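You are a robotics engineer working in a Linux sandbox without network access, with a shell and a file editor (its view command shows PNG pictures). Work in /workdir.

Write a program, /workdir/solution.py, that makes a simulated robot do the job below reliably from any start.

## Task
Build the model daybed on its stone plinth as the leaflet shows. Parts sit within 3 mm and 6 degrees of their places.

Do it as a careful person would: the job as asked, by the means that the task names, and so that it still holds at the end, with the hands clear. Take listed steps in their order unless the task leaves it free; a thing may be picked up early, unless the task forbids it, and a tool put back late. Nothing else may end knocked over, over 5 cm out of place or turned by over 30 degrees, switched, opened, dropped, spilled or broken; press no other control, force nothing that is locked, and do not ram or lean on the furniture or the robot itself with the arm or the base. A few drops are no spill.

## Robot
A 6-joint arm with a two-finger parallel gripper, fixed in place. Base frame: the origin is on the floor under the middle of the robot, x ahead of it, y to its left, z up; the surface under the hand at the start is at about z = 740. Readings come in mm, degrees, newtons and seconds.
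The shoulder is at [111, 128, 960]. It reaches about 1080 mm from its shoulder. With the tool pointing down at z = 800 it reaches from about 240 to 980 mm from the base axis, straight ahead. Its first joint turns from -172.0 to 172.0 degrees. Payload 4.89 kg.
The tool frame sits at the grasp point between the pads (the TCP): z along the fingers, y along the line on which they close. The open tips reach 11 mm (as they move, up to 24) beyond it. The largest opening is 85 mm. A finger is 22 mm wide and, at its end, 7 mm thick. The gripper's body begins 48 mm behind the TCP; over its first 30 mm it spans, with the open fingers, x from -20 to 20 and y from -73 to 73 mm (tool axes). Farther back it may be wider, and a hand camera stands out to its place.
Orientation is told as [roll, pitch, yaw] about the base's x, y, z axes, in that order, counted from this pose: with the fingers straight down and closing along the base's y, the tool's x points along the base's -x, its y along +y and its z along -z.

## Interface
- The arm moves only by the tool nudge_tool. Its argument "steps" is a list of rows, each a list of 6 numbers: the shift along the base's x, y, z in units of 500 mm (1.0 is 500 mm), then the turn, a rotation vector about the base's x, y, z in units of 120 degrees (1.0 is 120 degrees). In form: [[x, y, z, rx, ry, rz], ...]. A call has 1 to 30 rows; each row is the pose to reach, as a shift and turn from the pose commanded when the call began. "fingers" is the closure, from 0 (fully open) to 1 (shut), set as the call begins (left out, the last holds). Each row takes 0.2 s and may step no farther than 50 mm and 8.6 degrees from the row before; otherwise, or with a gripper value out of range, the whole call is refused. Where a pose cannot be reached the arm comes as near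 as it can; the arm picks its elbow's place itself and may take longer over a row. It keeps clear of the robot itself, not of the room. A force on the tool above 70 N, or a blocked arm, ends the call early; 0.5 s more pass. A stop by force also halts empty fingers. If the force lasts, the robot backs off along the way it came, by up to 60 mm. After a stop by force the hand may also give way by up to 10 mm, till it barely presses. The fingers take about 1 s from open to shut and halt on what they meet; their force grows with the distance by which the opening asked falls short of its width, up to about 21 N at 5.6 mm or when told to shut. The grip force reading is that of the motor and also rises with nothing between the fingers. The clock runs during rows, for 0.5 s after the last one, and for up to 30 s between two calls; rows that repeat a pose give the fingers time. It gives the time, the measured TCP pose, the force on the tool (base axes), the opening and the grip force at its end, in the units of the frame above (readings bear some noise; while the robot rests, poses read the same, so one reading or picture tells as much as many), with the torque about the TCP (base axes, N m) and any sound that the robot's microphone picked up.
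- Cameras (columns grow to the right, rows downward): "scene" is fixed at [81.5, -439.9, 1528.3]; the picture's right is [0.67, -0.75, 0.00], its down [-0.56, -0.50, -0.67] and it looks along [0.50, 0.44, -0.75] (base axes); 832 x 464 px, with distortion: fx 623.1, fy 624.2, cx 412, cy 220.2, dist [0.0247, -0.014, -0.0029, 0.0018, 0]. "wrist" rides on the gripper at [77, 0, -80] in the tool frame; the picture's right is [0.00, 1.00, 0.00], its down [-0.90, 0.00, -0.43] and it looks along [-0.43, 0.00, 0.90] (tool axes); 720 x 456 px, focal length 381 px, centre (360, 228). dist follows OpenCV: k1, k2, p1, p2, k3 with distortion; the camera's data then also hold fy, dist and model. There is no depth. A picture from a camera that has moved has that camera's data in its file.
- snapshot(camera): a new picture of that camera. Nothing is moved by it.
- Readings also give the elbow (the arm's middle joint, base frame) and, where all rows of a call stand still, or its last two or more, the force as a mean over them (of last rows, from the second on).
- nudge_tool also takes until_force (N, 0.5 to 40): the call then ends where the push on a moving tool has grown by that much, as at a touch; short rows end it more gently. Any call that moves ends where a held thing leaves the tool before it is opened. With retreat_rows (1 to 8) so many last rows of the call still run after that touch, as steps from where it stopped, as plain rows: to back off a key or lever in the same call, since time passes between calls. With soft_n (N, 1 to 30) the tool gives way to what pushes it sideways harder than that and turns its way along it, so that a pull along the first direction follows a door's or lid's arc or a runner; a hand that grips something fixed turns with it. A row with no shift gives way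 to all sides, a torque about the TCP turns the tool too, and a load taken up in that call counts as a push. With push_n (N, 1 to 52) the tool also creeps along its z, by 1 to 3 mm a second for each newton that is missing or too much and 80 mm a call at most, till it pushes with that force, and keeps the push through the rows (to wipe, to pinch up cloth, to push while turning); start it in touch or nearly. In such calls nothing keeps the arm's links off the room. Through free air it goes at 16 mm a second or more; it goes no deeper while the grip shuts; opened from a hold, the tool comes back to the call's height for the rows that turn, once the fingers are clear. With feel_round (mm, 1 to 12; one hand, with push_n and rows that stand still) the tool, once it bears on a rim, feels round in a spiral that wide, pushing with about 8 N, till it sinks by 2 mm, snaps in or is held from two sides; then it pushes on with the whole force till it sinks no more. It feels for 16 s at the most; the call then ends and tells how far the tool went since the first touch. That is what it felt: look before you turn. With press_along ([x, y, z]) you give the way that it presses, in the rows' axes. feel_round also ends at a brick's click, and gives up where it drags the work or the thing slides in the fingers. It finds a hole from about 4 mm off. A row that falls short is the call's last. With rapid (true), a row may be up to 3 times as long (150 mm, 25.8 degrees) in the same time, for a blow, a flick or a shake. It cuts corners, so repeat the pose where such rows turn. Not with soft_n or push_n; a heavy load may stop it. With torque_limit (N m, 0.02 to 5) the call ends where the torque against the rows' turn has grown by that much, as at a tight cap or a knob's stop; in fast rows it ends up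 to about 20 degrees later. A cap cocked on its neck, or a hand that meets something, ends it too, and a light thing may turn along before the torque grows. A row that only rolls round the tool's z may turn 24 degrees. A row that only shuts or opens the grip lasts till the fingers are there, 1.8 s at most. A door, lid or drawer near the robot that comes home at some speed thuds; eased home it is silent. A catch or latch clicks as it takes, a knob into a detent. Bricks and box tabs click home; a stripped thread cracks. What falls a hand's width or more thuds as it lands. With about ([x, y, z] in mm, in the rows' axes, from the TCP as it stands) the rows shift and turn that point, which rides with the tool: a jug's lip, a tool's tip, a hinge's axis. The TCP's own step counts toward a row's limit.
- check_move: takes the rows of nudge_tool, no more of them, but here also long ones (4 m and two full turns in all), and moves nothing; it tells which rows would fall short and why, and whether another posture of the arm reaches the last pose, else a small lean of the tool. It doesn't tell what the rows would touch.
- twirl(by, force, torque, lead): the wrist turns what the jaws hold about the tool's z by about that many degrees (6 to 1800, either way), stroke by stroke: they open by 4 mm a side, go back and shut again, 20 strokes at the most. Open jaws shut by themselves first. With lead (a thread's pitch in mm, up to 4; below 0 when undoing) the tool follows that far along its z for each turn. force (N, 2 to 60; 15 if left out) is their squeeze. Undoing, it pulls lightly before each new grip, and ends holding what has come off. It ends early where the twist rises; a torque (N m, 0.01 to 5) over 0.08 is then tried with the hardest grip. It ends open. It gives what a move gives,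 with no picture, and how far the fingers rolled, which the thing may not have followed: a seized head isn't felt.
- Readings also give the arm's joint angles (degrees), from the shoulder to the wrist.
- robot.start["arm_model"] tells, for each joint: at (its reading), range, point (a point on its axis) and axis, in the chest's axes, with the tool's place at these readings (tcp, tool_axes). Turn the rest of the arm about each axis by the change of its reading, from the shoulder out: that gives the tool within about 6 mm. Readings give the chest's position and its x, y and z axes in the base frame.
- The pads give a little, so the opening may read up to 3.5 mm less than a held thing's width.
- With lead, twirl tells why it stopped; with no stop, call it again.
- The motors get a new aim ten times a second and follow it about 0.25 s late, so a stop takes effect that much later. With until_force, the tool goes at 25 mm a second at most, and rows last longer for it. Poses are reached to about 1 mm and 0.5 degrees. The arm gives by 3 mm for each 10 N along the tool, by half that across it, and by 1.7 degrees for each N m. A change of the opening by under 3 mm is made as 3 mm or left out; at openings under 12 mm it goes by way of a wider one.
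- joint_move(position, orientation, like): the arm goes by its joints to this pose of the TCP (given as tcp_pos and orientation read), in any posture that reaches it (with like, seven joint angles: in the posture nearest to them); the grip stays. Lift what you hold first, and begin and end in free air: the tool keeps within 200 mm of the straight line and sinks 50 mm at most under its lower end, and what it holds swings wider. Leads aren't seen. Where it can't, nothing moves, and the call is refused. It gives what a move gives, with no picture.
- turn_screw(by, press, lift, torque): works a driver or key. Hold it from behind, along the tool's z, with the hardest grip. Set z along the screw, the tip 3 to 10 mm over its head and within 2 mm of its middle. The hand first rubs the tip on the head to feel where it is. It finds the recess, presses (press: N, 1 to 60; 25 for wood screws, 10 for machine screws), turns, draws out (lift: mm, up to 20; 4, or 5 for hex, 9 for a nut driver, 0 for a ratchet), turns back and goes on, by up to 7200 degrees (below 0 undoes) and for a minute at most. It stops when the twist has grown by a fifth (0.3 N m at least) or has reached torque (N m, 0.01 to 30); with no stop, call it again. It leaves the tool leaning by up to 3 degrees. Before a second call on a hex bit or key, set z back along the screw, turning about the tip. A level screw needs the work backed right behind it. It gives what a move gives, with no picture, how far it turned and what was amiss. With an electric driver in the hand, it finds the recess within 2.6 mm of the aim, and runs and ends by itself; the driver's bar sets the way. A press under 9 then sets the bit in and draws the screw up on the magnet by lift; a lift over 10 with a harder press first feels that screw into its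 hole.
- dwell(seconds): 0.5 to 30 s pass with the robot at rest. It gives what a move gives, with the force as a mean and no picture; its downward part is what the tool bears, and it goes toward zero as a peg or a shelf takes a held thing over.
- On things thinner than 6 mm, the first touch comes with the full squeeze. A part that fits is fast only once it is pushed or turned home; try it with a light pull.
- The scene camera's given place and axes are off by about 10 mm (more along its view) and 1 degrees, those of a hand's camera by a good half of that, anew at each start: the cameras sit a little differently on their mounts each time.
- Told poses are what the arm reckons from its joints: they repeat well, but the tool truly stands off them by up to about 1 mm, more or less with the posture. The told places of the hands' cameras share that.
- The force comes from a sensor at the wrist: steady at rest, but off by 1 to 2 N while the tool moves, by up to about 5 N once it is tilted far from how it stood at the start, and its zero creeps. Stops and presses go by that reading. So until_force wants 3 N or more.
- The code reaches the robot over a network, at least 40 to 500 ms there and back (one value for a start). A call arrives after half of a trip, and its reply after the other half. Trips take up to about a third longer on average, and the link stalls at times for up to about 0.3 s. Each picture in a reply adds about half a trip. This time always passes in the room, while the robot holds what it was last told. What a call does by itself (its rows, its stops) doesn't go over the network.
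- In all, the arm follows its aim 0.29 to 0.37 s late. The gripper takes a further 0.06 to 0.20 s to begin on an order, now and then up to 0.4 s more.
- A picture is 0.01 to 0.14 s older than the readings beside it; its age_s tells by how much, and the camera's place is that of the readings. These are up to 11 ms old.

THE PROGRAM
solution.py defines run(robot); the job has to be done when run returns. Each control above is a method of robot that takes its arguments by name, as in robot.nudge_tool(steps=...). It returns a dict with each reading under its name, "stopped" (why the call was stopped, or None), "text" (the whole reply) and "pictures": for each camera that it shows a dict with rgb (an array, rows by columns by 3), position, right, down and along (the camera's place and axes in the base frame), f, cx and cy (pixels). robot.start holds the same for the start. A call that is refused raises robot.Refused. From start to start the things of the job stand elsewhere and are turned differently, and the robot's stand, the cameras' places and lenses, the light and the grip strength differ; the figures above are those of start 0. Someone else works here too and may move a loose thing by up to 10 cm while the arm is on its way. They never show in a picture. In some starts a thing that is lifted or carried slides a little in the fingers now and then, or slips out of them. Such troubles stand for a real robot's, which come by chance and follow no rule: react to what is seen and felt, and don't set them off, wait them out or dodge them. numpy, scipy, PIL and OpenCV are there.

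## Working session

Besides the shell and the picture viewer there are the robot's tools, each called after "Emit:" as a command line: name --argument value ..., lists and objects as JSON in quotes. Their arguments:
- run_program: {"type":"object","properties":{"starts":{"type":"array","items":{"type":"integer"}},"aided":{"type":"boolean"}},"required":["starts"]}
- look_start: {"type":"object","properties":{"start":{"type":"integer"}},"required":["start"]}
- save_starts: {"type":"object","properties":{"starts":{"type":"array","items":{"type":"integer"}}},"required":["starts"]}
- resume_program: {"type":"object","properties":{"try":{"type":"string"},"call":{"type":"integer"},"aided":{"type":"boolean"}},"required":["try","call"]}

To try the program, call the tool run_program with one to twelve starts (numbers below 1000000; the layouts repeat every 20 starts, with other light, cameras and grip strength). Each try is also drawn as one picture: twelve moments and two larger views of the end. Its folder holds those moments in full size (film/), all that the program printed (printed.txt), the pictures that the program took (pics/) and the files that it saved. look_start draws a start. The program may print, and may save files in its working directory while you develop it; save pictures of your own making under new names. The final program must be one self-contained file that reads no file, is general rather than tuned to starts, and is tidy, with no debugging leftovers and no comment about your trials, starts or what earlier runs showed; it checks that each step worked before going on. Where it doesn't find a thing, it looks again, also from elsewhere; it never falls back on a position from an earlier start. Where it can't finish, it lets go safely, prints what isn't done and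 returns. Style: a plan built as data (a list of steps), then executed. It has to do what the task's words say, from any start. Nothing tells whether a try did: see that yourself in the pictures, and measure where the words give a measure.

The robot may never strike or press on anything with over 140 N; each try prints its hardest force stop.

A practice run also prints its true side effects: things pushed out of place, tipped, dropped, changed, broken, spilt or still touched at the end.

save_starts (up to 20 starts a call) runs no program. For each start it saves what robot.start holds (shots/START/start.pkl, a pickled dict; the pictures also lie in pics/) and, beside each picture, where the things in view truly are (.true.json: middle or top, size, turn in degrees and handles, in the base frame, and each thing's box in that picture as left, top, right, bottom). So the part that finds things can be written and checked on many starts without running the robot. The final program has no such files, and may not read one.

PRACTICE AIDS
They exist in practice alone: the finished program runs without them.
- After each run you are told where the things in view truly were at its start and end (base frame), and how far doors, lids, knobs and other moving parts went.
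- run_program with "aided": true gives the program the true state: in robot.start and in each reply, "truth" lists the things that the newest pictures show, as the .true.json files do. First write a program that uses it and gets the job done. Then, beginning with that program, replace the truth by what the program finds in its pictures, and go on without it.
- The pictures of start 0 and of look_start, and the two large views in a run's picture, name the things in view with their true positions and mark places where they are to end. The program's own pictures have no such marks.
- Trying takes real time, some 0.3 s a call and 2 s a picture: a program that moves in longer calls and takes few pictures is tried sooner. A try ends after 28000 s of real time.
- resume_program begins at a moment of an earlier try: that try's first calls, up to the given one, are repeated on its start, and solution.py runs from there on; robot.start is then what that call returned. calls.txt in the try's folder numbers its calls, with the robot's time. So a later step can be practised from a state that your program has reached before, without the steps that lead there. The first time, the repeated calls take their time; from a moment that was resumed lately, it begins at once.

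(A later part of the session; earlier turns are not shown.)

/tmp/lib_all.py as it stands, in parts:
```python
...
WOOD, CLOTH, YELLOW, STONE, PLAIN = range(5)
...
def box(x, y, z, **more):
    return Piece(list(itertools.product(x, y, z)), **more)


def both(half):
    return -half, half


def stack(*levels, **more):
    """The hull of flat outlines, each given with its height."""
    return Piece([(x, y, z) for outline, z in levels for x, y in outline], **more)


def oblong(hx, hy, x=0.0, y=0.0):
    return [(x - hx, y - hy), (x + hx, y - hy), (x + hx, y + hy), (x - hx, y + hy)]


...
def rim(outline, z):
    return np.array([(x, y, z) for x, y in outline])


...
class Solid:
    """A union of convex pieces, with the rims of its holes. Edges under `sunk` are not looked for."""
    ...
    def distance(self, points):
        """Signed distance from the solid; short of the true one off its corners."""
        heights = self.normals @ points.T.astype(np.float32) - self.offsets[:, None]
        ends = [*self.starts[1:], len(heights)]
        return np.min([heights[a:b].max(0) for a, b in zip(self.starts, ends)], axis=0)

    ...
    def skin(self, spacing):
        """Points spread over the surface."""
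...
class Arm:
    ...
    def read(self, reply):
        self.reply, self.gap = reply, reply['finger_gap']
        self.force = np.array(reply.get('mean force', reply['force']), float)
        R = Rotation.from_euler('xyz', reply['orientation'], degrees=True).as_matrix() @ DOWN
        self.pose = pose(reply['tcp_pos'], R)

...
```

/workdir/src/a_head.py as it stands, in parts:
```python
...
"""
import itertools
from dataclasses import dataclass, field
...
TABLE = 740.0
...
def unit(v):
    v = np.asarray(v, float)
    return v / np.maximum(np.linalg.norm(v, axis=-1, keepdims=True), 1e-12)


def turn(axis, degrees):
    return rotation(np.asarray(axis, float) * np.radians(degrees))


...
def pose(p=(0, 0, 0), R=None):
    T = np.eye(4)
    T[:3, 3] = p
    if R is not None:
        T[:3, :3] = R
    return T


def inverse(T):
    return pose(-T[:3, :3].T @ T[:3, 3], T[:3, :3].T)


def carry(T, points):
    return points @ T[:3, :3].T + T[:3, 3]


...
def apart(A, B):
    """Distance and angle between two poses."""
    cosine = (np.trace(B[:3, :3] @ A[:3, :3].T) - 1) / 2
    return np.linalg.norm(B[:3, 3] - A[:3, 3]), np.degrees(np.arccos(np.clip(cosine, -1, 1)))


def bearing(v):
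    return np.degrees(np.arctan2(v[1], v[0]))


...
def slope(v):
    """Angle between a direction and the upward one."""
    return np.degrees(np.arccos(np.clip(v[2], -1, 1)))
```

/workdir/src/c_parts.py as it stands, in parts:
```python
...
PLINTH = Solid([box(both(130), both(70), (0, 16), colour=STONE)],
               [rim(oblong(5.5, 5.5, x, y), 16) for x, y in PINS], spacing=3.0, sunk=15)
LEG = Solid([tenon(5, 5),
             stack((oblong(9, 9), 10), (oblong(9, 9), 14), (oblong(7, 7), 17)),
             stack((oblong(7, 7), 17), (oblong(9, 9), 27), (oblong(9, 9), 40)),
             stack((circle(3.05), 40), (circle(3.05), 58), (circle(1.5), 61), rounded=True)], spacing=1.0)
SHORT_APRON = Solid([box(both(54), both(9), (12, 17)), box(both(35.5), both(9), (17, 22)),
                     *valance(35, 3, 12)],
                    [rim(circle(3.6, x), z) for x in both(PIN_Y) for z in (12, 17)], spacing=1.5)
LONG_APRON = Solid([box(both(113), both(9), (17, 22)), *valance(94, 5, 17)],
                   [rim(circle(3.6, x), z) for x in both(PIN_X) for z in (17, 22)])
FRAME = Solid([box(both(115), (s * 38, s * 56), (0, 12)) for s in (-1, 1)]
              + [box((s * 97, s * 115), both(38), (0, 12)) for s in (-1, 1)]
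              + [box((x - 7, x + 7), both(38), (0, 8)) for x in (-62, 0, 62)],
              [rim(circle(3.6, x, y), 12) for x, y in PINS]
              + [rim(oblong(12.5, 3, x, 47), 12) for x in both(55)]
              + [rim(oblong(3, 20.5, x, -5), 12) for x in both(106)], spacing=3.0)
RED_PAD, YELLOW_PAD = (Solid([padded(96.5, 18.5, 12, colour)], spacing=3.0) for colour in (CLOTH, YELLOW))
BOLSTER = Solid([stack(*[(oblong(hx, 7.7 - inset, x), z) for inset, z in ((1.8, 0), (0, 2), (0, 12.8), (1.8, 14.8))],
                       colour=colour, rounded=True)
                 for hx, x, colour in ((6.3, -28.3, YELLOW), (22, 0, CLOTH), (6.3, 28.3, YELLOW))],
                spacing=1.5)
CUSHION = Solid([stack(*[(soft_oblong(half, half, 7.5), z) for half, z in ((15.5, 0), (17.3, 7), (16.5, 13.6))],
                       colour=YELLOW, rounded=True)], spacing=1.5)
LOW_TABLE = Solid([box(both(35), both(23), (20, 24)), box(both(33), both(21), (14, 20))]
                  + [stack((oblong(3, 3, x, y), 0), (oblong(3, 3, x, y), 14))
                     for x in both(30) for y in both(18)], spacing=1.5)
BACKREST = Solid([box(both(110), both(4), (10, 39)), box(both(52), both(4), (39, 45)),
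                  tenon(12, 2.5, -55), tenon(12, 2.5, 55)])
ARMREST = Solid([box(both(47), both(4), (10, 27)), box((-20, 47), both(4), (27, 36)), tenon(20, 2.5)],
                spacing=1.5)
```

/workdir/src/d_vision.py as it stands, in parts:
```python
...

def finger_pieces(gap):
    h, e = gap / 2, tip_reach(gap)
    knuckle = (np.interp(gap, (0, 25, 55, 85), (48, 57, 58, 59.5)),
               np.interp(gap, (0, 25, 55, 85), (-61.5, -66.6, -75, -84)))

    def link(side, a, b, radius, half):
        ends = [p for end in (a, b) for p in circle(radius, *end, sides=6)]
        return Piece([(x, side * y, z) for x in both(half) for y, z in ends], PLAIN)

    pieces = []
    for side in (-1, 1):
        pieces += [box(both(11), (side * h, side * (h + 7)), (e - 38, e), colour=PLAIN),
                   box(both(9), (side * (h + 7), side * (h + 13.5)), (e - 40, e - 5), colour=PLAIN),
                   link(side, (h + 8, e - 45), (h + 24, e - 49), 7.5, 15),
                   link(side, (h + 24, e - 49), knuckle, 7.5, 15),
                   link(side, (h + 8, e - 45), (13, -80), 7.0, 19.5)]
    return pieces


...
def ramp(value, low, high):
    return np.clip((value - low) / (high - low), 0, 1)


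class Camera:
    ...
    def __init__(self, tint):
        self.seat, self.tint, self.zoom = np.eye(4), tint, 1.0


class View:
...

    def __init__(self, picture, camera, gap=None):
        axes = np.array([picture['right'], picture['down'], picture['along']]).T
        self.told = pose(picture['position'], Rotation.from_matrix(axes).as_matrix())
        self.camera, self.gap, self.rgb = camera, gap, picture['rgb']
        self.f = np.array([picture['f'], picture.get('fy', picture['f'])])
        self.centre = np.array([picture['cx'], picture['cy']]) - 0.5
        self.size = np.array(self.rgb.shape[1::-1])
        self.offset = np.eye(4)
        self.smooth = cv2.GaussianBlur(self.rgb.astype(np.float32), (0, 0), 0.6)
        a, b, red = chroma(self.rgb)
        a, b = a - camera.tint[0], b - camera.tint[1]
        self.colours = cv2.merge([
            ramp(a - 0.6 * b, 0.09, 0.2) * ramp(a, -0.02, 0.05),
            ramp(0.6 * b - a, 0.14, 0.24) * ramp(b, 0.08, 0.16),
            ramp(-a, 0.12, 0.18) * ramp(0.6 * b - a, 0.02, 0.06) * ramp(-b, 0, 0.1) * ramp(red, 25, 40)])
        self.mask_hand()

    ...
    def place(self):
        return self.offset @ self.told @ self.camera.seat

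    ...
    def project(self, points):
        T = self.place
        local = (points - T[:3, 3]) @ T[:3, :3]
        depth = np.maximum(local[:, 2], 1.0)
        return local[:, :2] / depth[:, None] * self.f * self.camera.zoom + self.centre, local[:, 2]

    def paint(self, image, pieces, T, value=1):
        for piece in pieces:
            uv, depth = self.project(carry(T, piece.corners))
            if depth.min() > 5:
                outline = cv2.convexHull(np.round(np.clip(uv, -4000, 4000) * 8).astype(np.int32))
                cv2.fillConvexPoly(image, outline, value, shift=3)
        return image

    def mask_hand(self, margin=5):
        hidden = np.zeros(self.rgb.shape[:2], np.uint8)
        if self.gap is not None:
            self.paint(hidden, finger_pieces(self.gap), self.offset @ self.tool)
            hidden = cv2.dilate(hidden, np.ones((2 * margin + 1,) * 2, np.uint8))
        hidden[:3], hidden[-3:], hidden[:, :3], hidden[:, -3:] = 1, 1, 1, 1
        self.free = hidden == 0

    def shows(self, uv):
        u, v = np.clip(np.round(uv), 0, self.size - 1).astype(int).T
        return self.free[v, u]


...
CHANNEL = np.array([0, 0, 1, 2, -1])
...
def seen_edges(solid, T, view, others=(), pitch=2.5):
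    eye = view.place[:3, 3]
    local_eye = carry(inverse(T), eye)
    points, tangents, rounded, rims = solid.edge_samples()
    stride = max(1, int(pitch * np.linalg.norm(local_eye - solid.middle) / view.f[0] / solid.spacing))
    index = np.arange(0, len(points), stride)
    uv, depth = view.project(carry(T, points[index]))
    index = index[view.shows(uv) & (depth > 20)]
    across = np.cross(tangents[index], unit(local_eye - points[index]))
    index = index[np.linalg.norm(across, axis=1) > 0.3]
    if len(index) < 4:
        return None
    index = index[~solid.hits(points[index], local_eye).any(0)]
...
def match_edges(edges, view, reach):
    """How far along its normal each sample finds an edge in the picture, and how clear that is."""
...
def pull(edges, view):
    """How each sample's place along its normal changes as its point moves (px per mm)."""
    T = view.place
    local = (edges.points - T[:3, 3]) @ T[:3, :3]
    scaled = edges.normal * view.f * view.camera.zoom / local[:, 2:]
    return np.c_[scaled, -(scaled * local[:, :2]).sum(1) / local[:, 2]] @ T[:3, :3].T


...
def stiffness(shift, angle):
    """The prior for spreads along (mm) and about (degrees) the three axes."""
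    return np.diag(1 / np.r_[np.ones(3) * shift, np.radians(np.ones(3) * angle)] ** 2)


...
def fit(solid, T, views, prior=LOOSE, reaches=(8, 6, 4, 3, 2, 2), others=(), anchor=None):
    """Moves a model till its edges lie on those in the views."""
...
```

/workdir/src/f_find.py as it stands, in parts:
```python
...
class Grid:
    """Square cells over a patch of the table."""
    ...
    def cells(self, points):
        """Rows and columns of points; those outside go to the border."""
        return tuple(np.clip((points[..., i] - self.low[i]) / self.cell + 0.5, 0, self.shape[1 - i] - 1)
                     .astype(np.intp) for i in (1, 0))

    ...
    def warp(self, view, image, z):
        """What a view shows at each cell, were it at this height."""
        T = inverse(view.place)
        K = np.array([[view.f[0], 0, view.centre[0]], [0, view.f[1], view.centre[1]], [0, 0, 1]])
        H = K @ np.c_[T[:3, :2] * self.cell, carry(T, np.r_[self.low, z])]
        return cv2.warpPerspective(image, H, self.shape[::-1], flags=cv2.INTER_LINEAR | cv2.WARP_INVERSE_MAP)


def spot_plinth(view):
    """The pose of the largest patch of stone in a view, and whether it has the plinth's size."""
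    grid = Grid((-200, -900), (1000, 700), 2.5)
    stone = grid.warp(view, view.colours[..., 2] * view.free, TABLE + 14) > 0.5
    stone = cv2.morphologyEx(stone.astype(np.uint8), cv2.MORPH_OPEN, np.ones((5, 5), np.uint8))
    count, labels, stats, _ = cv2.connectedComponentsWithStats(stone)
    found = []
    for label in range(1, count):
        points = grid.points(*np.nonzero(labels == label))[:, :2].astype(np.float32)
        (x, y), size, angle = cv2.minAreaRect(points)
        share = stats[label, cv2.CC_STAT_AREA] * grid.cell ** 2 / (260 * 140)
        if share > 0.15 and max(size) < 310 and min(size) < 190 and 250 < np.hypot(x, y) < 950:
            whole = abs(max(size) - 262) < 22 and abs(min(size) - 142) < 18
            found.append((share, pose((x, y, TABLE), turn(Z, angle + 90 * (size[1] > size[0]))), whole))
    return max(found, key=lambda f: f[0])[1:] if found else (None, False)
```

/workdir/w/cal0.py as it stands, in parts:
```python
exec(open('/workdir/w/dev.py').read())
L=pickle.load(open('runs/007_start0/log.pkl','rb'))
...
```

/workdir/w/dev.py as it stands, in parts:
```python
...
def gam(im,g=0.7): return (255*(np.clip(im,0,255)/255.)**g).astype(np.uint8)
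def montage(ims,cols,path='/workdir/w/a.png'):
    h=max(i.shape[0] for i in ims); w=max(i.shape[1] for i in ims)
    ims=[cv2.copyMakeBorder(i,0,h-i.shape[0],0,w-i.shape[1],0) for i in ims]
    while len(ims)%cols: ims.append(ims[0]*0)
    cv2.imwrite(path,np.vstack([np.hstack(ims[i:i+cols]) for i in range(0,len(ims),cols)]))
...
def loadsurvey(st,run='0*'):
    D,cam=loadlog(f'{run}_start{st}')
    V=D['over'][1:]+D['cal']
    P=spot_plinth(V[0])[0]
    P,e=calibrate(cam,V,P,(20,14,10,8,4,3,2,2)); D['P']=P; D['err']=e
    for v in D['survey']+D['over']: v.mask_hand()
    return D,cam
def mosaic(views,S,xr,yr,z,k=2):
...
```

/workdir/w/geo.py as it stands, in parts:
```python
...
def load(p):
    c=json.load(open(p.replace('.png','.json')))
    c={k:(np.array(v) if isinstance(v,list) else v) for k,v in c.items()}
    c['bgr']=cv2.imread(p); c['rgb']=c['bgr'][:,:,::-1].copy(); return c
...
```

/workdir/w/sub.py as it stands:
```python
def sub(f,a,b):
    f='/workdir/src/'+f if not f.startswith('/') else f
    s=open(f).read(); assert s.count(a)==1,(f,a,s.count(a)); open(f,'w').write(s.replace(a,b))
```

View /workdir/w/a.png

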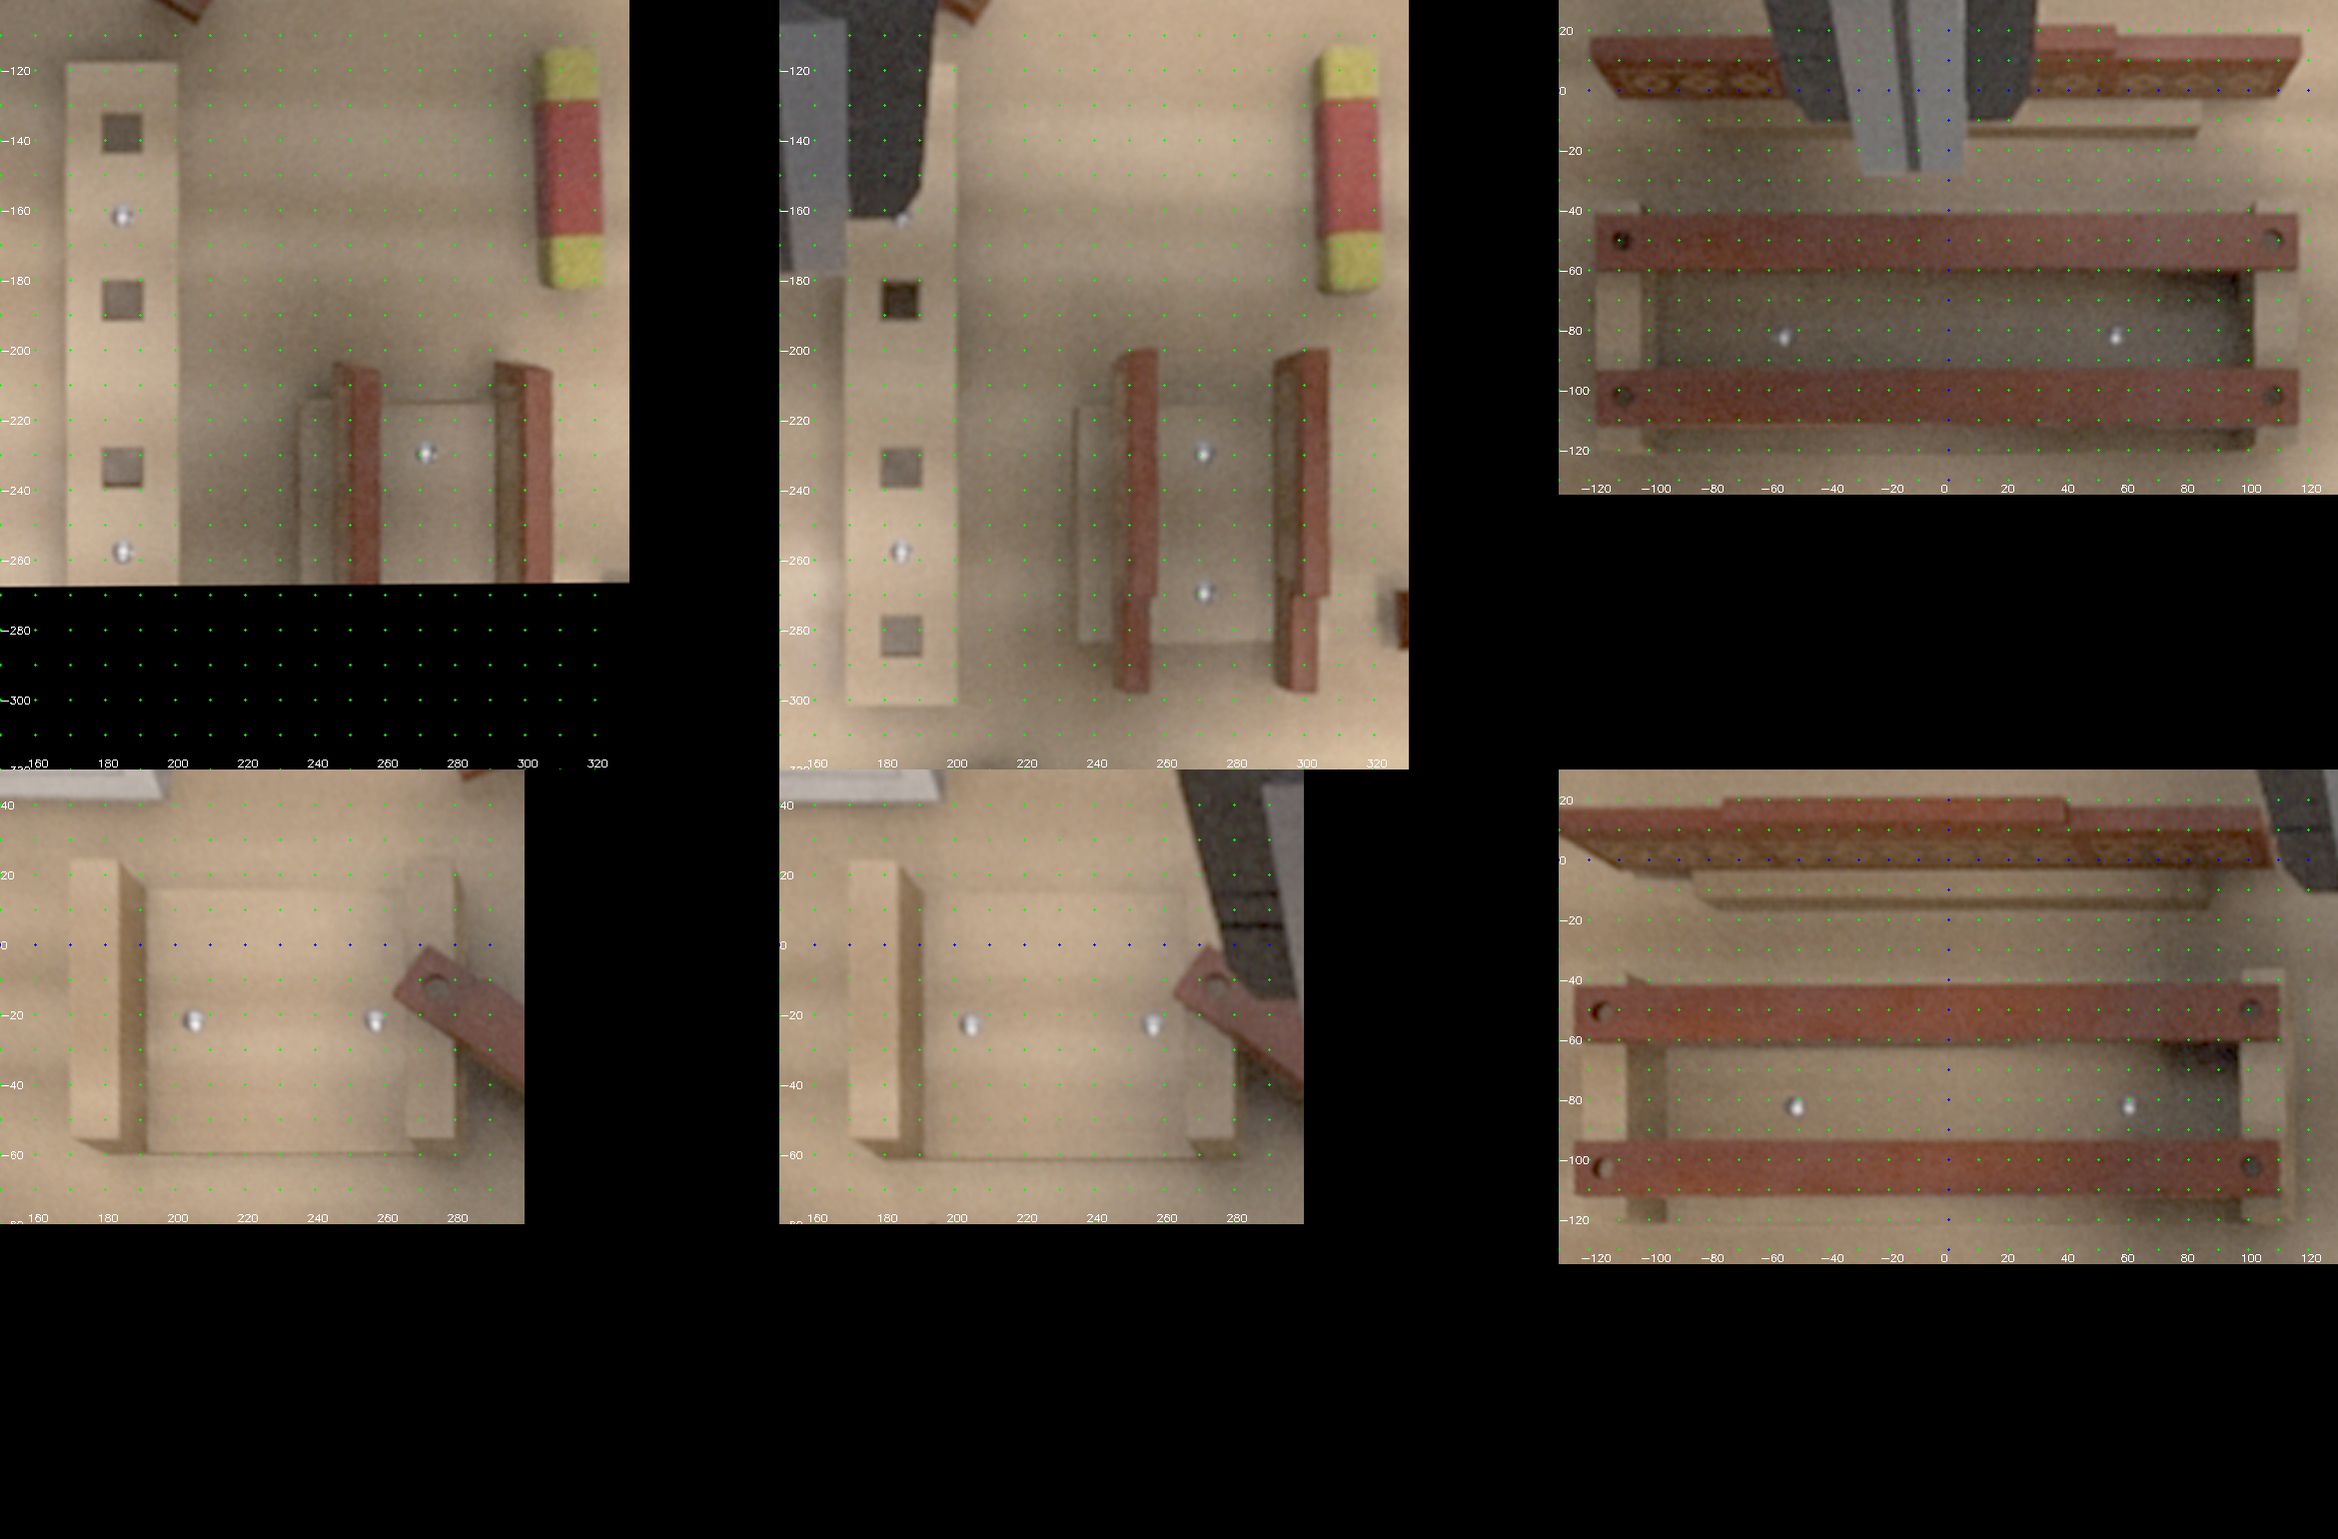

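```bash
cd /workdir && cat >> src/c_parts.py <<'EOF'
# The bench: fixed holders, told from the middle of the backrest's one, with y toward the leaflet.
HOLDERS = [Solid([box(both(85), both(12), (0, 12), colour=PLAIN)], sunk=11),
           Solid([box(both(114), (-120, -40), (0, 3), colour=PLAIN)]
                 + [box((s * 100, s * 114), (-120, -40), (0, 22), colour=PLAIN) for s in (-1, 1)], sunk=11),
           Solid([box((170, 279), (-55, 25), (0, 3), colour=PLAIN)]
                 + [box((x, x + 14), (-55, 25), (0, 22), colour=PLAIN) for x in (170, 265)], sunk=11),
           Solid([box((169, 201), (-302, -118), (0, 12), colour=PLAIN)],
                 [rim(oblong(5.75, 5.75, 185, y), 12) for y in (-282, -234, -186, -138)], sunk=11),
           Solid([box((236, 308), (-284, -216), (0, 12), colour=PLAIN)], sunk=11)]
LEAFLETS = Solid([stack((oblong(half, 105, x, 140), 0), (oblong(half, 25, x, 220), 280), colour=PLAIN)
                  for x, half in ((-10, 235), (740, 235))])
WALLS = Solid([box((-700, -470), (-1200, 500), (0, 1500), colour=PLAIN),
               box((-700, 1500), (260, 500), (0, 1500), colour=PLAIN)])
BENCH_LOW, BENCH_HIGH = (-455, -600), (470, 235)


@dataclass(eq=False)
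class Kind:
    """A kind of part: how many there are, its turns that look alike, and the ways it may lie."""
    name: str
    solid: Solid
    count: int
    alike: int
    rests: list

    def twins(self, T):
        return [T @ pose(R=turn(Z, 360 * i / self.alike)) for i in range(self.alike)]


def rolled(*angles, about=X):
    return [turn(about, angle) for angle in angles]


KINDS = {kind.name: kind for kind in (
    Kind('seat frame', FRAME, 1, 1, rolled(0)),
    Kind('red pad', RED_PAD, 1, 2, rolled(0)),
    Kind('yellow pad', YELLOW_PAD, 1, 2, rolled(0)),
    Kind('long apron', LONG_APRON, 2, 2, rolled(0, 71, 180)),
    Kind('backrest', BACKREST, 1, 2, rolled(0, 90)),
    Kind('low table', LOW_TABLE, 1, 2, rolled(0, 90, 180)),
    Kind('short apron', SHORT_APRON, 2, 2, rolled(0, 63, 90, 180)),
    Kind('armrest', ARMREST, 2, 1, rolled(0, 90, -90)),
    Kind('bolster', BOLSTER, 2, 2, rolled(0)),
    Kind('cushion', CUSHION, 2, 4, rolled(0)),
    Kind('leg', LEG, 4, 4, rolled(0, 55, 90, about=Y)))}


EOF
python3 - <<'EOF'
exec(open('/workdir/w/sub.py').read())
sub('d_vision.py','''    def paint(self, image, pieces, T, value=1):
        for piece in pieces:
            uv, depth = self.project(carry(T, piece.corners))
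            if depth.min() > 5:
                outline = cv2.convexHull(np.round(np.clip(uv, -4000, 4000) * 8).astype(np.int32))
                cv2.fillConvexPoly(image, outline, value, shift=3)
        return image

    def mask_hand(self, margin=5):
        hidden = np.zeros(self.rgb.shape[:2], np.uint8)
        if self.gap is not None:
            self.paint(hidden, finger_pieces(self.gap), self.offset @ self.tool)
            hidden = cv2.dilate(hidden, np.ones((2 * margin + 1,) * 2, np.uint8))
        hidden[:3], hidden[-3:], hidden[:, :3], hidden[:, -3:] = 1, 1, 1, 1
        self.free = hidden == 0
''','''    def blot(self, image, pieces, T, margin):
        """Zeroes the image where the pieces show, and a margin (px) around."""
        for piece in pieces:
            uv, depth = self.project(carry(T, piece.corners))
            if depth.min() > 5:
                outline = cv2.convexHull(np.round(np.clip(uv, -3000, 3000) * 8).astype(np.int32))
                cv2.fillConvexPoly(image, outline, 0, shift=3)
                cv2.polylines(image, [outline], True, 0, 2 * margin, shift=3)

    def mask_hand(self):
        free = np.pad(np.ones(self.size[::-1] - 6, np.uint8), 3)
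        self.blot(free, finger_pieces(round(self.gap)), self.tool, 5)
        self.free = free > 0
''')
sub('d_vision.py','def finger_pieces(gap):','@functools.cache\ndef finger_pieces(gap):')
sub('a_head.py','import itertools','import functools\nimport itertools')
sub('d_vision.py','''        self.offset = np.eye(4)
''','')
sub('d_vision.py','self.offset @ self.told @ self.camera.seat','self.told @ self.camera.seat')
sub('d_vision.py','def __init__(self, picture, camera, gap=None):','def __init__(self, picture, camera, gap):')
sub('d_vision.py','self.seat, self.tint, self.zoom = np.eye(4), tint, 1.0','self.seat, self.tint = np.eye(4), tint')
sub('d_vision.py',"self.f = np.array([picture['f'], picture.get('fy', picture['f'])])","self.f = picture['f']")
sub('d_vision.py',"* self.f * self.camera.zoom + self.centre","* self.f + self.centre")
sub('d_vision.py',"view.f[0] / solid.spacing","view.f / solid.spacing")
sub('d_vision.py',"view.f * view.camera.zoom /","view.f /")
sub('f_find.py',"[[view.f[0], 0, view.centre[0]], [0, view.f[1], view.centre[1]], [0, 0, 1]]","[[view.f, 0, view.centre[0]], [0, view.f, view.centre[1]], [0, 0, 1]]")
sub('f_find.py','''

def spot_plinth''','''
    def relief(self, solids):
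        """The height of the solids' tops in each cell."""
        heights = np.full(self.shape, TABLE, np.float32)
        for solid, T in solids:
            for piece in solid.pieces:
                corners = carry(T, piece.corners)
                (r0, r1), (c0, c1) = self.cells(np.array([corners.min(0), corners.max(0)]))
                normals = piece.normals @ T[:3, :3].T
                offsets = piece.offsets + normals @ T[:3, 3] + 0.4 * self.cell * np.hypot(*normals[:, :2].T)
                up = np.where(np.abs(normals[:, 2]) < 1e-4, 1e-4, normals[:, 2])
                z = (offsets - self.points(*np.mgrid[r0:r1 + 1, c0:c1 + 1], 0) @ normals.T) / up
                top = np.minimum(z[..., up > 0].min(-1), corners[:, 2].max())
                patch = heights[r0:r1 + 1, c0:c1 + 1]
                np.maximum(patch, np.where(top >= z[..., up < 0].max(-1), top, TABLE), out=patch)
        return heights


def around(centre, radius, cell):
    return Grid(centre[:2] - radius, centre[:2] + radius, cell)


def disc(radius):
    """A round kernel; the radius is in cells."""
    n = int(radius)
    return (np.hypot(*np.mgrid[-n:n + 1, -n:n + 1]) <= radius + 0.3).astype(np.uint8)


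def spot_plinth''')
EOF
cat >> src/f_find.py <<'EOF'
class Hull:
    """Where a set of views shows red or yellow that no known thing accounts for."""

    def __init__(self, views, known):
        self.views = views
        self.images = [np.dstack([v.colours[..., :2], v.free]) * v.free[..., None] for v in views]
        for solid, T in known:
            self.explain(solid, T)

    def explain(self, solid, T):
        for view, image in zip(self.views, self.images):
            view.blot(image, solid.pieces, T, 2)

    def slice(self, grid, z, fewest=2):
        """Red and yellow at a height: near 1 where all views agree."""
        total = sum(grid.warp(view, image, z) for view, image in zip(self.views, self.images))
        return (total[..., :2] / np.maximum(total[..., 2:], fewest - 0.1)) ** 3


def resting(solid, R, place, z=TABLE):
    """The pose of a solid so turned, with its middle over a place and its lowest point at a height."""
    corners = solid.corners @ R.T
    middle = (corners.min(0) + corners.max(0)) / 2
    return pose((place[0] - middle[0], place[1] - middle[1], z - corners[:, 2].min()), R)


def outline_kernels(solid, R, cell):
    """For each colour, a kernel that answers to the solid's outline as seen from above."""
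    grid = around(np.zeros(2), cell * np.ceil((solid.radius + 10) / cell), cell / 2)
    T = resting(solid, R, (0, 0))
    channels = CHANNEL[solid.colours]
    masks = {c: grid.relief([(Solid([p for p, k in zip(solid.pieces, channels) if k == c]), T)]) > TABLE + 1
             for c in set(channels)}
    whole = np.any(list(masks.values()), axis=0).astype(np.uint8)
    ring = cv2.dilate(whole, disc(7 / grid.cell)) - cv2.dilate(whole, disc(1.5 / grid.cell))
    return {c: np.float32(mask / whole.sum() - 0.7 * ring / ring.sum()) for c, mask in masks.items()}


def guesses(kind, hull, grid, allowed, lift):
    """Rough poses of a kind's parts, the likeliest first, grouped by the place that they account for."""
    solid, peaks = kind.solid, []
    for R in kind.rests:
        height = np.ptp(solid.corners @ R[2])
        colours = hull.slice(grid, TABLE + lift + min(0.75 * height, 33)) * allowed[..., None]
        kernels = outline_kernels(solid, R, grid.cell)
        size = len(next(iter(kernels.values())))
        reach = np.hypot(*np.ptp(solid.corners @ R[:2].T, axis=0)) / 2
        yaws = np.linspace(0, 180, int(np.pi * reach / 5) + 1, endpoint=False)
        best, best_yaw = np.zeros(grid.shape, np.float32), np.zeros(grid.shape)
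        for yaw in yaws:
            M = cv2.getRotationMatrix2D((size // 2,) * 2, -yaw, 1)
            score = 0
            for channel, kernel in kernels.items():
                kernel = cv2.blur(cv2.warpAffine(kernel, M, (size, size)), (2, 2))[::2, ::2] * 4
                score = score + cv2.filter2D(colours[..., channel], -1, kernel, borderType=cv2.BORDER_CONSTANT)
            best_yaw[score > best] = yaw
            best = np.maximum(best, score)
        for row, column in np.argwhere((best > 0.25) & (best >= cv2.dilate(best, disc(4)))):
            peaks.append((best[row, column], grid.points(row, column), best_yaw[row, column], R))
    groups = []
    for score, place, yaw, R in sorted(peaks, key=lambda peak: -peak[0]):
        group = next((g for g in groups if np.linalg.norm(g[1] - place) < 0.5 * solid.radius), None)
        if group is None:
            groups.append(group := (score, place, []))
        for T in (resting(solid, turn(Z, yaw + flip) @ R, place, TABLE + lift) for flip in (0, 180)):
            if score > 0.6 * group[0] and not any(same_pose(kind, T, other, 14, 12) for other in group[2]):
                group[2].append(T)
    return [poses for _, _, poses in groups]


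def same_pose(kind, A, B, distance, angle):
    middle = pose(kind.solid.middle)
    return any(np.all(np.less(apart(A @ middle, twin @ middle), (distance, angle))) for twin in kind.twins(B))


def best_views(solid, T, views, count=5):
    """Views that show a solid well, from directions as different as may be."""
    points = carry(T, solid.corners)
    middle = carry(T, solid.middle)
    rated = []
    for view in views:
        sight = view.place[:3, 3] - middle
        shown = view.shows(view.project(points)[0]).mean()
        if shown > 0.3:
            rated.append((shown ** 2 / np.linalg.norm(sight), unit(sight), view))
    chosen = []
    while rated and len(chosen) < count:
        chosen.append(max(rated, key=lambda r: r[0] * min([0.6] + [np.linalg.norm(r[1] - c[1]) for c in chosen])))
        rated = [r for r in rated if r is not chosen[-1]]
    return [view for _, _, view in chosen]


def likeness(solid, T, views, others=()):
    """How well the views bear out a pose: near 1 if its outline is found all round."""
    found_share, total = 0.0, 1e-6
    for view in views:
        edges = seen_edges(solid, T, view, others)
        if edges is not None and len(edges.uv):
            offset, clear = match_edges(edges, view, 2)
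            near = ramp(-np.abs(offset), -2.0, -0.6)
            outer = edges.outline & (edges.channel >= 0)
            found_share += (clear * near)[outer].sum() + 0.5 * (clear * near / 0.6 - 0.4)[~outer].sum()
            total += outer.sum() + 0.15 * (~outer).sum()
    return found_share / total


def near_by(solid, T, solids, reach=50):
    """Those of the solids that come near one."""
    points = carry(T, solid.skin(10.0))
    return [(other, place) for other, place in solids
            if other.distance(carry(inverse(place), points)).min() < reach]


def pin_down(kind, poses, views, solids):
    """The best of some rough poses after fitting, and its likeness."""
    solid = kind.solid
    views, others = best_views(solid, poses[0], views), near_by(solid, poses[0], solids)
    if len(views) < 2:
        return poses[0], 0.0
    poses = [fit(solid, T, views, ROUGH, (10, 8, 6, 4), others) for T in poses]
    poses.sort(key=lambda T: -likeness(solid, T, views, others))
    poses = [fit(solid, T, views, ROUGH, (4, 3, 2, 2), others) for T in poses[:3]]
    return max(((T, likeness(solid, T, views, others)) for T in poses), key=lambda pair: pair[1])


def search(kind, count, hull, grid, allowed, solids, lift=0.0):
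    """Up to so many parts of a kind, as poses with their likeness."""
    found = []
    for poses in guesses(kind, hull, grid, allowed, lift)[:count + 4]:
        T, score = pin_down(kind, poses, hull.views, solids)
        if DEBUG: print('   ', kind.name, len(poses), carry(T, kind.solid.middle).round(), round(slope(T[:3, 2])), round(score, 2))
        found.append((T, score))
        if sum(score > SURE for _, score in found) >= count:
            break
    chosen = []
    for T, score in sorted(found, key=lambda pair: -pair[1]):
        if score > LIKELY and not near_by(kind.solid, T, [(kind.solid, other) for other, _ in chosen], -2):
            chosen.append((T, score))
    return chosen[:count]


ROUGH = stiffness(15, 20)
SURE, LIKELY = 0.75, 0.45
DEBUG = False


EOF
cat >> w/dev.py <<'EOF'
def truth_of(st):
    return json.load(open(f'/workdir/shots/{st%20}/pics/000_scene.true.json'))['things']
def report(kind,T,score,tr):
    m=carry(T,kind.solid.middle); c=[t for t in tr if kind.name.split()[-1] in t['name'] and kind.name.split()[0] in t['name']]
    t=min(c,key=lambda t:np.linalg.norm(m-t['centre'])) if c else None
    s=f"{kind.name:12s} {m.round(1)} yaw {bearing(T[:3,0]):7.1f} tilt {slope(T[:3,2]):5.1f} score {score:.2f}"
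    if t and np.linalg.norm(m-t['centre'])<30: s+=f"  err {(m-t['centre']).round(1)} yaw {t['yaw']} tilt {t['tilt']}"
    return s
EOF
cat > w/t.py <<'EOF'
exec(open('/workdir/w/dev.py').read())
DEBUG=True
st=int(sys.argv[1])
D,cam=loadsurvey(st); S=D['S']; tr=truth_of(st)
V=D['survey']+D['over']
cs=carry(S,np.array([(x,y,0) for x in (BENCH_LOW[0],BENCH_HIGH[0]) for y in (BENCH_LOW[1],BENCH_HIGH[1])]))
grid=Grid(cs.min(0),cs.max(0),3.0)
allowed=grid.relief([(LEAFLETS,S),(WALLS,S)])<TABLE+5
solids=[(h,S) for h in HOLDERS]+[(PLINTH,D['P'])]
hull=Hull(V,[])
for k in KINDS.values():
    t=time.time()
    for T,s in search(k,k.count,hull,grid,allowed,solids):
        print(report(k,T,s,tr),round(time.time()-t,1)); hull.explain(k.solid,T); solids.append((k.solid,T))
EOF
python3 w/t.py 4
```

```text
    seat frame 2 [608. 314. 746.] 0 1.01
seat frame   [608.1 313.6 746. ] yaw    -1.2 tilt   0.2 score 1.01  err [-0.9 -0.4 -0. ] yaw -1.0 tilt 0 1.5
    red pad 1 [557. 485. 745.] 1 0.96
red pad      [557.1 484.5 745.3] yaw    -1.4 tilt   0.9 score 0.96  err [-0.9 -0.5 -0.7] yaw -1.0 tilt 0 0.6
    yellow pad 1 [548. 415. 746.] 0 0.89
yellow pad   [548.5 415.2 745.7] yaw     2.9 tilt   0.3 score 0.89  err [-1.5 -0.8 -0.3] yaw 3.0 tilt 0 0.6
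    long apron 10 [749.  83. 757.] 3 0.94
    long apron 14 [ 691. -339.  759.] 73 0.01
    long apron 18 [ 885. -299.  749.] 14 0.38
    long apron 6 [ 867. -187.  752.] 15 0.35
    long apron 2 [808.  77. 764.] 176 0.41
    long apron 16 [ 806. -286.  747.] 7 0.2
long apron   [749.5  83.2 757.1] yaw    90.1 tilt   3.4 score 0.94  err [-0.5  0.2  1.1] yaw -90.0 tilt 0 8.2
    backrest 1 [807.  82. 769.] 13 0.63
    backrest 1 [701.  80. 764.] 16 0.43
    backrest 7 [ 747. -356.  747.] 100 0.05
    backrest 2 [ 657. -381.  762.] 7 0.0
    backrest 3 [ 588. -170.  756.] 12 0.19
backrest     [806.5  81.8 768.7] yaw    90.2 tilt  12.7 score 0.63  err [ 1.5 -1.2  4.7] yaw -90.0 tilt 0 5.4
    low table 6 [ 398. -341.  752.] 1 0.86
low table    [ 398.2 -340.7  752. ] yaw   167.9 tilt   0.8 score 0.86 1.4
    short apron 6 [ 876. -246.  751.] 1 0.9
    short apron 6 [699.  23. 757.] 4 0.7
    short apron 6 [699. 130. 761.] 3 0.72
    short apron 6 [ 778. -249.  749.] 90 0.93
short apron  [ 777.5 -248.7  748.6] yaw   -50.9 tilt  90.3 score 0.93  err [-0.5 -0.7 -0.4] yaw 129.0 tilt 90 3.7
short apron  [ 875.6 -246.1  751.3] yaw    99.2 tilt   1.1 score 0.90  err [-0.4 -0.1  0.3] yaw -81.0 tilt 0 3.8
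    armrest 6 [701. 143. 771.] 22 0.37
    armrest 6 [695.  28. 771.] 2 0.37
    armrest 10 [ 746. -363.  754.] 19 0.34
    armrest 8 [ 673. -360.  763.] 6 0.35
    armrest 2 [ 555. -166.  760.] 1 0.81
    armrest 2 [ 555. -211.  760.] 5 0.76
armrest      [ 554.7 -166.1  760.1] yaw     0.2 tilt   1.3 score 0.81  err [-0.3 -0.1  0.1] yaw 0.0 tilt 0 3.9
armrest      [ 554.7 -210.8  759.8] yaw     0.4 tilt   4.6 score 0.76  err [-0.3  1.2 -0.2] yaw 0.0 tilt 0 3.9
    bolster 1 [742. -59. 747.] 1 0.7
    bolster 1 [ 689. -213.  748.] 2 0.75
    bolster 1 [699. 151. 765.] 12 0.47
    bolster 1 [721. -95. 753.] 18 0.29
    bolster 1 [ 755. -373.  756.] 8 0.19
    bolster 1 [699.  10. 767.] 12 0.5
bolster      [ 689.  -213.2  747.5] yaw   135.3 tilt   1.5 score 0.75 1.0
bolster      [742.2 -58.9 747.1] yaw     1.2 tilt   0.7 score 0.70  err [ 0.2 -0.9  0.1] yaw -89.0 tilt 0 1.0
    cushion 1 [ 553. -292.  745.] 2 0.73
    cushion 1 [ 351. -178.  746.] 2 0.82
cushion      [ 350.8 -177.8  745.6] yaw    48.8 tilt   2.5 score 0.82 0.4
cushion      [ 553.1 -292.2  745. ] yaw    15.3 tilt   1.6 score 0.73 0.4
    leg 1 [ 781. -151.  774.] 0 0.94
    leg 1 [452.  40. 771.] 0 0.96
    leg 1 [475. -84. 771.] 0 0.95
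    leg 5 [732. -95. 757.] 65 0.88
leg          [451.8  40.4 770.9] yaw    52.9 tilt   0.3 score 0.96  err [-0.2 -0.6  0.9] yaw -37.0 tilt 0 1.4
leg          [474.6 -83.8 770.5] yaw   160.6 tilt   0.3 score 0.95  err [-0.4  0.2  0.5] yaw -109.0 tilt 0 1.4
leg          [ 780.6 -150.9  773.7] yaw    21.7 tilt   0.4 score 0.94  err [-0.4  0.1  0.7] yaw -158.0 tilt 0 1.4
leg          [731.8 -94.6 756.9] yaw     0.5 tilt  65.0 score 0.88  err [-0.2 -0.6 -0.1] yaw 2.0 tilt 65 1.4
```

```bash
cd /workdir && python3 - <<'EOF'
exec(open('/workdir/w/sub.py').read())
sub('f_find.py',"< 0.5 * solid.radius), None)","< 18), None)")
sub('f_find.py','''        height = np.ptp(solid.corners @ R[2])
        colours = hull.slice(grid, TABLE + lift + min(0.75 * height, 33)) * allowed[..., None]
''','''        z = TABLE + lift + min(0.7 * np.ptp(solid.corners @ R[2]), 30)
        colours = np.maximum(hull.slice(grid, z), hull.slice(grid, z + 9)) * allowed[..., None]
''')
sub('f_find.py','''    poses = [fit(solid, T, views, ROUGH, (10, 8, 6, 4), others) for T in poses]
    poses.sort(key=lambda T: -likeness(solid, T, views, others))
    poses = [fit(solid, T, views, ROUGH, (4, 3, 2, 2), others) for T in poses[:3]]
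    return max(((T, likeness(solid, T, views, others)) for T in poses), key=lambda pair: pair[1])
''','''

    def rated(T, prior, reaches, handicap=0.0):
        T = fit(solid, T, views, prior, reaches, others)
        return T, likeness(solid, T, views, others) - handicap

    level = sorted((rated(T, UNTILTED, (10, 8, 6, 4, 3)) for T in poses), key=lambda pair: -pair[1])
    tried = [rated(level[0][0], UNTILTED, (2, 2))]
    if tried[0][1] > 0.12:
        tried += [rated(T, ROUGH, (8, 6, 4, 3, 2, 2), 0.03) for T, _ in level[:3]]
    return max(tried, key=lambda pair: pair[1])
'''[1:])
sub('f_find.py',"ROUGH = stiffness(15, 20)","ROUGH, UNTILTED = stiffness(15, 20), stiffness(15, (0.01, 0.01, 20))")
sub('f_find.py',"[:count + 4]","[:count + 3]")
EOF
cat > w/det.py <<'EOF'
exec(open('/workdir/w/dev.py').read())
DEBUG=len(sys.argv)>2
st=int(sys.argv[1])
D,cam=loadsurvey(st); S=D['S']; tr=truth_of(st)
V=D['survey']+D['over']
cs=carry(S,np.array([(x,y,0) for x in (BENCH_LOW[0],BENCH_HIGH[0]) for y in (BENCH_LOW[1],BENCH_HIGH[1])]))
grid=Grid(cs.min(0),cs.max(0),3.0)
allowed=grid.relief([(LEAFLETS,S),(WALLS,S)])<TABLE+5
solids=[(h,S) for h in HOLDERS]+[(PLINTH,D['P'])]
hull=Hull(V,[])
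print('== start',st)
for k in KINDS.values():
    t=time.time(); f=search(k,k.count,hull,grid,allowed,solids)
    if len(f)<k.count: print('MISSING',k.name)
    for T,s in f:
        print(report(k,T,s,tr),round(time.time()-t,1)); hull.explain(k.solid,T); solids.append((k.solid,T))
EOF
export OMP_NUM_THREADS=1 OPENBLAS_NUM_THREADS=1; (python3 w/det.py 4 > /tmp/o4 & python3 w/det.py 7 > /tmp/o7; wait; python3 w/det.py 1 > /tmp/o1; cat /tmp/o4 /tmp/o7 /tmp/o1 | awk '{$1=$1};1')
```

```text
== start 4
seat frame [608.1 313.6 745.9] yaw -1.2 tilt 0.0 score 1.01 err [-0.9 -0.4 -0.1] yaw -1.0 tilt 0 1.7
red pad [557.1 484.5 745.1] yaw -1.4 tilt 0.0 score 0.96 err [-0.9 -0.5 -0.9] yaw -1.0 tilt 0 0.8
yellow pad [548.5 415.2 745.6] yaw 2.8 tilt 0.0 score 0.89 err [-1.5 -0.8 -0.4] yaw 3.0 tilt 0 0.8
long apron [748.9 83.4 757.7] yaw 90.1 tilt 0.0 score 0.98 err [-1.1 0.4 1.7] yaw -90.0 tilt 0 3.7
long apron [699. 82.8 755.7] yaw 90.1 tilt 0.0 score 0.88 err [-1. -0.2 -0.3] yaw -90.0 tilt 0 3.7
backrest [804. 82.9 765.1] yaw 89.9 tilt 0.0 score 0.64 err [-1. -0.1 1.1] yaw -90.0 tilt 0 2.7
low table [ 398.1 -340.7 752.2] yaw 167.7 tilt 0.0 score 0.86 1.9
short apron [ 777.5 -248.6 748.7] yaw -50.9 tilt 90.0 score 0.92 err [-0.5 -0.6 -0.3] yaw 129.0 tilt 90 3.2
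short apron [ 875.3 -246. 751.7] yaw 99.1 tilt 0.0 score 0.90 err [-0.7 -0. 0.7] yaw -81.0 tilt 0 3.2
armrest [ 554.6 -166. 759.7] yaw 0.3 tilt 0.0 score 0.79 err [-0.4 0. -0.3] yaw 0.0 tilt 0 1.9
armrest [ 554.8 -212. 759.9] yaw -0.2 tilt 0.0 score 0.76 err [-0.2 -0. -0.1] yaw 0.0 tilt 0 1.9
bolster [ 689. -213.3 747.3] yaw 135.0 tilt 0.0 score 0.75 1.4
bolster [742.2 -58.9 747.2] yaw 1.1 tilt 0.0 score 0.69 err [ 0.2 -0.9 0.2] yaw -89.0 tilt 0 1.4
cushion [ 350.6 -177.7 745.5] yaw 48.8 tilt 0.0 score 0.79 0.6
cushion [ 553. -292.1 745. ] yaw 105.2 tilt 0.0 score 0.73 0.6
leg [451.8 40.4 770.9] yaw 52.9 tilt 0.0 score 0.96 err [-0.2 -0.6 0.9] yaw -37.0 tilt 0 2.4
leg [ 780.6 -150.9 773.7] yaw 21.8 tilt 0.0 score 0.94 err [-0.4 0.1 0.7] yaw -158.0 tilt 0 2.4
leg [474.6 -83.8 770.5] yaw 160.6 tilt 0.0 score 0.94 err [-0.4 0.2 0.5] yaw -109.0 tilt 0 2.4
leg [731.8 -94.6 756.9] yaw 0.5 tilt 65.0 score 0.85 err [-0.2 -0.6 -0.1] yaw 2.0 tilt 65 2.4
== start 7
seat frame [ 697.6 -359.6 746.1] yaw -44.9 tilt 0.0 score 1.01 err [-0.4 -0.6 0.1] yaw -45.0 tilt 0 2.3
red pad [ 833.6 -209.2 745.7] yaw 141.0 tilt 0.0 score 0.87 err [ 0.6 -0.2 -0.3] yaw -39.0 tilt 0 1.7
yellow pad [ 722.1 -207.7 745.8] yaw 128.7 tilt 0.0 score 0.84 err [ 0.1 0.3 -0.2] yaw 128.0 tilt 0 1.9
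long apron [ 368.7 -301.1 751.6] yaw 7.4 tilt 0.0 score 0.92 err [-0.3 -1.1 0.6] yaw -173.0 tilt 0 7.5
long apron [ 624.6 -578.3 756.4] yaw 45.0 tilt 0.0 score 0.86 err [ 0.6 -0.3 0.4] yaw -135.0 tilt 0 7.5
backrest [ 663.4 -616.8 765.6] yaw 45.0 tilt 0.0 score 0.76 err [0.4 0.2 1.6] yaw -135.0 tilt 0 4.5
low table [ 216.2 -706.8 752.2] yaw 130.5 tilt 0.0 score 0.91 2.6
short apron [ 468. -913.6 752.6] yaw 22.0 tilt 0.0 score 1.00 err [0. 0.4 1.6] yaw -158.0 tilt 0 3.9
short apron [ 433. -750. 754.4] yaw -140.9 tilt 55.6 score 0.84 err [ 0. -1. 0.4] yaw 39.0 tilt 53 3.9
armrest [ 311. -617.2 760. ] yaw -45.2 tilt 0.0 score 0.87 err [ 1. -1.2 -0. ] yaw -45.0 tilt 0 2.2
armrest [ 278.6 -649.7 760.2] yaw -45.1 tilt 0.0 score 0.87 err [ 0.6 -1.7 0.2] yaw -45.0 tilt 0 2.2
bolster [ 124.3 -561.7 747. ] yaw 15.9 tilt 0.0 score 0.70 1.1
bolster [ 205.2 -491. 747.7] yaw 16.6 tilt 0.0 score 0.66 err [ 0.2 -1. 0.7] yaw -74.0 tilt 0 1.1
cushion [ 464.1 -700.4 745.7] yaw 126.0 tilt 0.0 score 0.86 0.7
cushion [ 367.5 -709.9 745.1] yaw 125.7 tilt 0.0 score 0.76 0.7
MISSING leg
leg [ 271. -777. 771.4] yaw 33.2 tilt 0.0 score 0.96 err [ 1. -1. 1.4] yaw 33.0 tilt 0 2.7
leg [ 304. -807.2 771.6] yaw 25.0 tilt 0.0 score 0.95 err [-0. -0.2 1.6] yaw 115.0 tilt 0 2.7
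leg [ 422.9 -399.8 770.9] yaw 47.0 tilt 0.0 score 0.95 err [-0.1 -0.8 0.9] yaw -43.0 tilt 0 2.7
== start 1
seat frame [805.2 405.2 745.7] yaw 6.3 tilt 0.0 score 0.99 err [ 0.2 0.2 -0.3] yaw 6.0 tilt 0 1.9
red pad [744.8 594.4 746.4] yaw 6.1 tilt 0.0 score 0.88 err [-0.2 0.4 0.4] yaw 6.0 tilt 0 0.7
yellow pad [846.6 529.4 746.2] yaw -0.2 tilt 0.0 score 0.79 err [-0.4 0.4 0.2] yaw 0.0 tilt 0 0.8
long apron [850. 183.5 755.7] yaw 90.0 tilt 0.0 score 0.81 err [-0. 0.5 -0.3] yaw -90.0 tilt 0 6.4
long apron [899.6 183.5 756.6] yaw 90.0 tilt 0.0 score 0.73 err [-0.4 0.5 0.6] yaw -90.0 tilt 0 6.4
backrest [954.6 182.8 765.7] yaw 89.5 tilt 2.9 score 0.78 err [-0.4 -0.2 1.7] yaw -90.0 tilt 0 2.3
low table [ 506.3 -114.7 750.5] yaw 70.2 tilt 0.0 score 0.89 2.0
short apron [ 916.1 -128.2 755.5] yaw 55.6 tilt 9.8 score 0.91 err [ 0.1 0.8 -0.5] yaw -125.0 tilt 9 3.6
short apron [1035.6 -144.2 750.3] yaw 112.0 tilt 0.0 score 0.90 err [ 0.6 0.8 -0.7] yaw -68.0 tilt 0 3.6
armrest [ 705.5 -111.6 758.6] yaw -0.0 tilt 0.0 score 0.84 err [ 0.5 0.4 -1.4] yaw 0.0 tilt 0 2.1
armrest [705.4 -65.7 758.4] yaw 0.0 tilt 0.0 score 0.84 err [ 0.4 0.3 -1.6] yaw 0.0 tilt 0 2.1
bolster [ 934.3 -209.5 746.9] yaw 1.7 tilt 0.0 score 0.73 err [ 0.3 0.5 -0.1] yaw -88.0 tilt 0 1.4
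bolster [ 807. -131.1 746.9] yaw 1.9 tilt 0.0 score 0.72 1.4
cushion [ 792.1 -194.2 744.2] yaw -3.4 tilt 0.0 score 0.68 0.7
cushion [612.5 -28. 744. ] yaw 5.8 tilt 3.4 score 0.58 0.7
leg [558.9 306.7 769.7] yaw 9.4 tilt 0.0 score 0.90 err [-0.1 0.7 -0.3] yaw -171.0 tilt 0 2.5
leg [859.8 -19.9 769.8] yaw 57.9 tilt 0.0 score 0.86 err [-0.2 0.1 -0.2] yaw 58.0 tilt 0 2.5
leg [ 678.2 -153. 769.4] yaw 2.2 tilt 0.0 score 0.84 err [ 0.2 -0. -0.6] yaw -178.0 tilt 0 2.5
leg [ 696.4 -209.7 769.5] yaw 26.2 tilt 0.0 score 0.84 err [ 0.4 0.3 -0.5] yaw -64.0 tilt 0 2.5
```

```bash
cd /workdir && cat > w/t.py <<'EOF'
exec(open('/workdir/w/dev.py').read())
ims=[]
for st in (7,0):
    D,cam=loadsurvey(st); S=D['S']
    ims.append(mosaic(D['survey'],S,(-520,680),(-340,260),0,0.8))
    v=D['survey'][-1]; ims.append(gam(v.rgb[::-1,::-1,::-1]))
montage(ims,2)
EOF
python3 w/t.py
```

```text
(no output)
```

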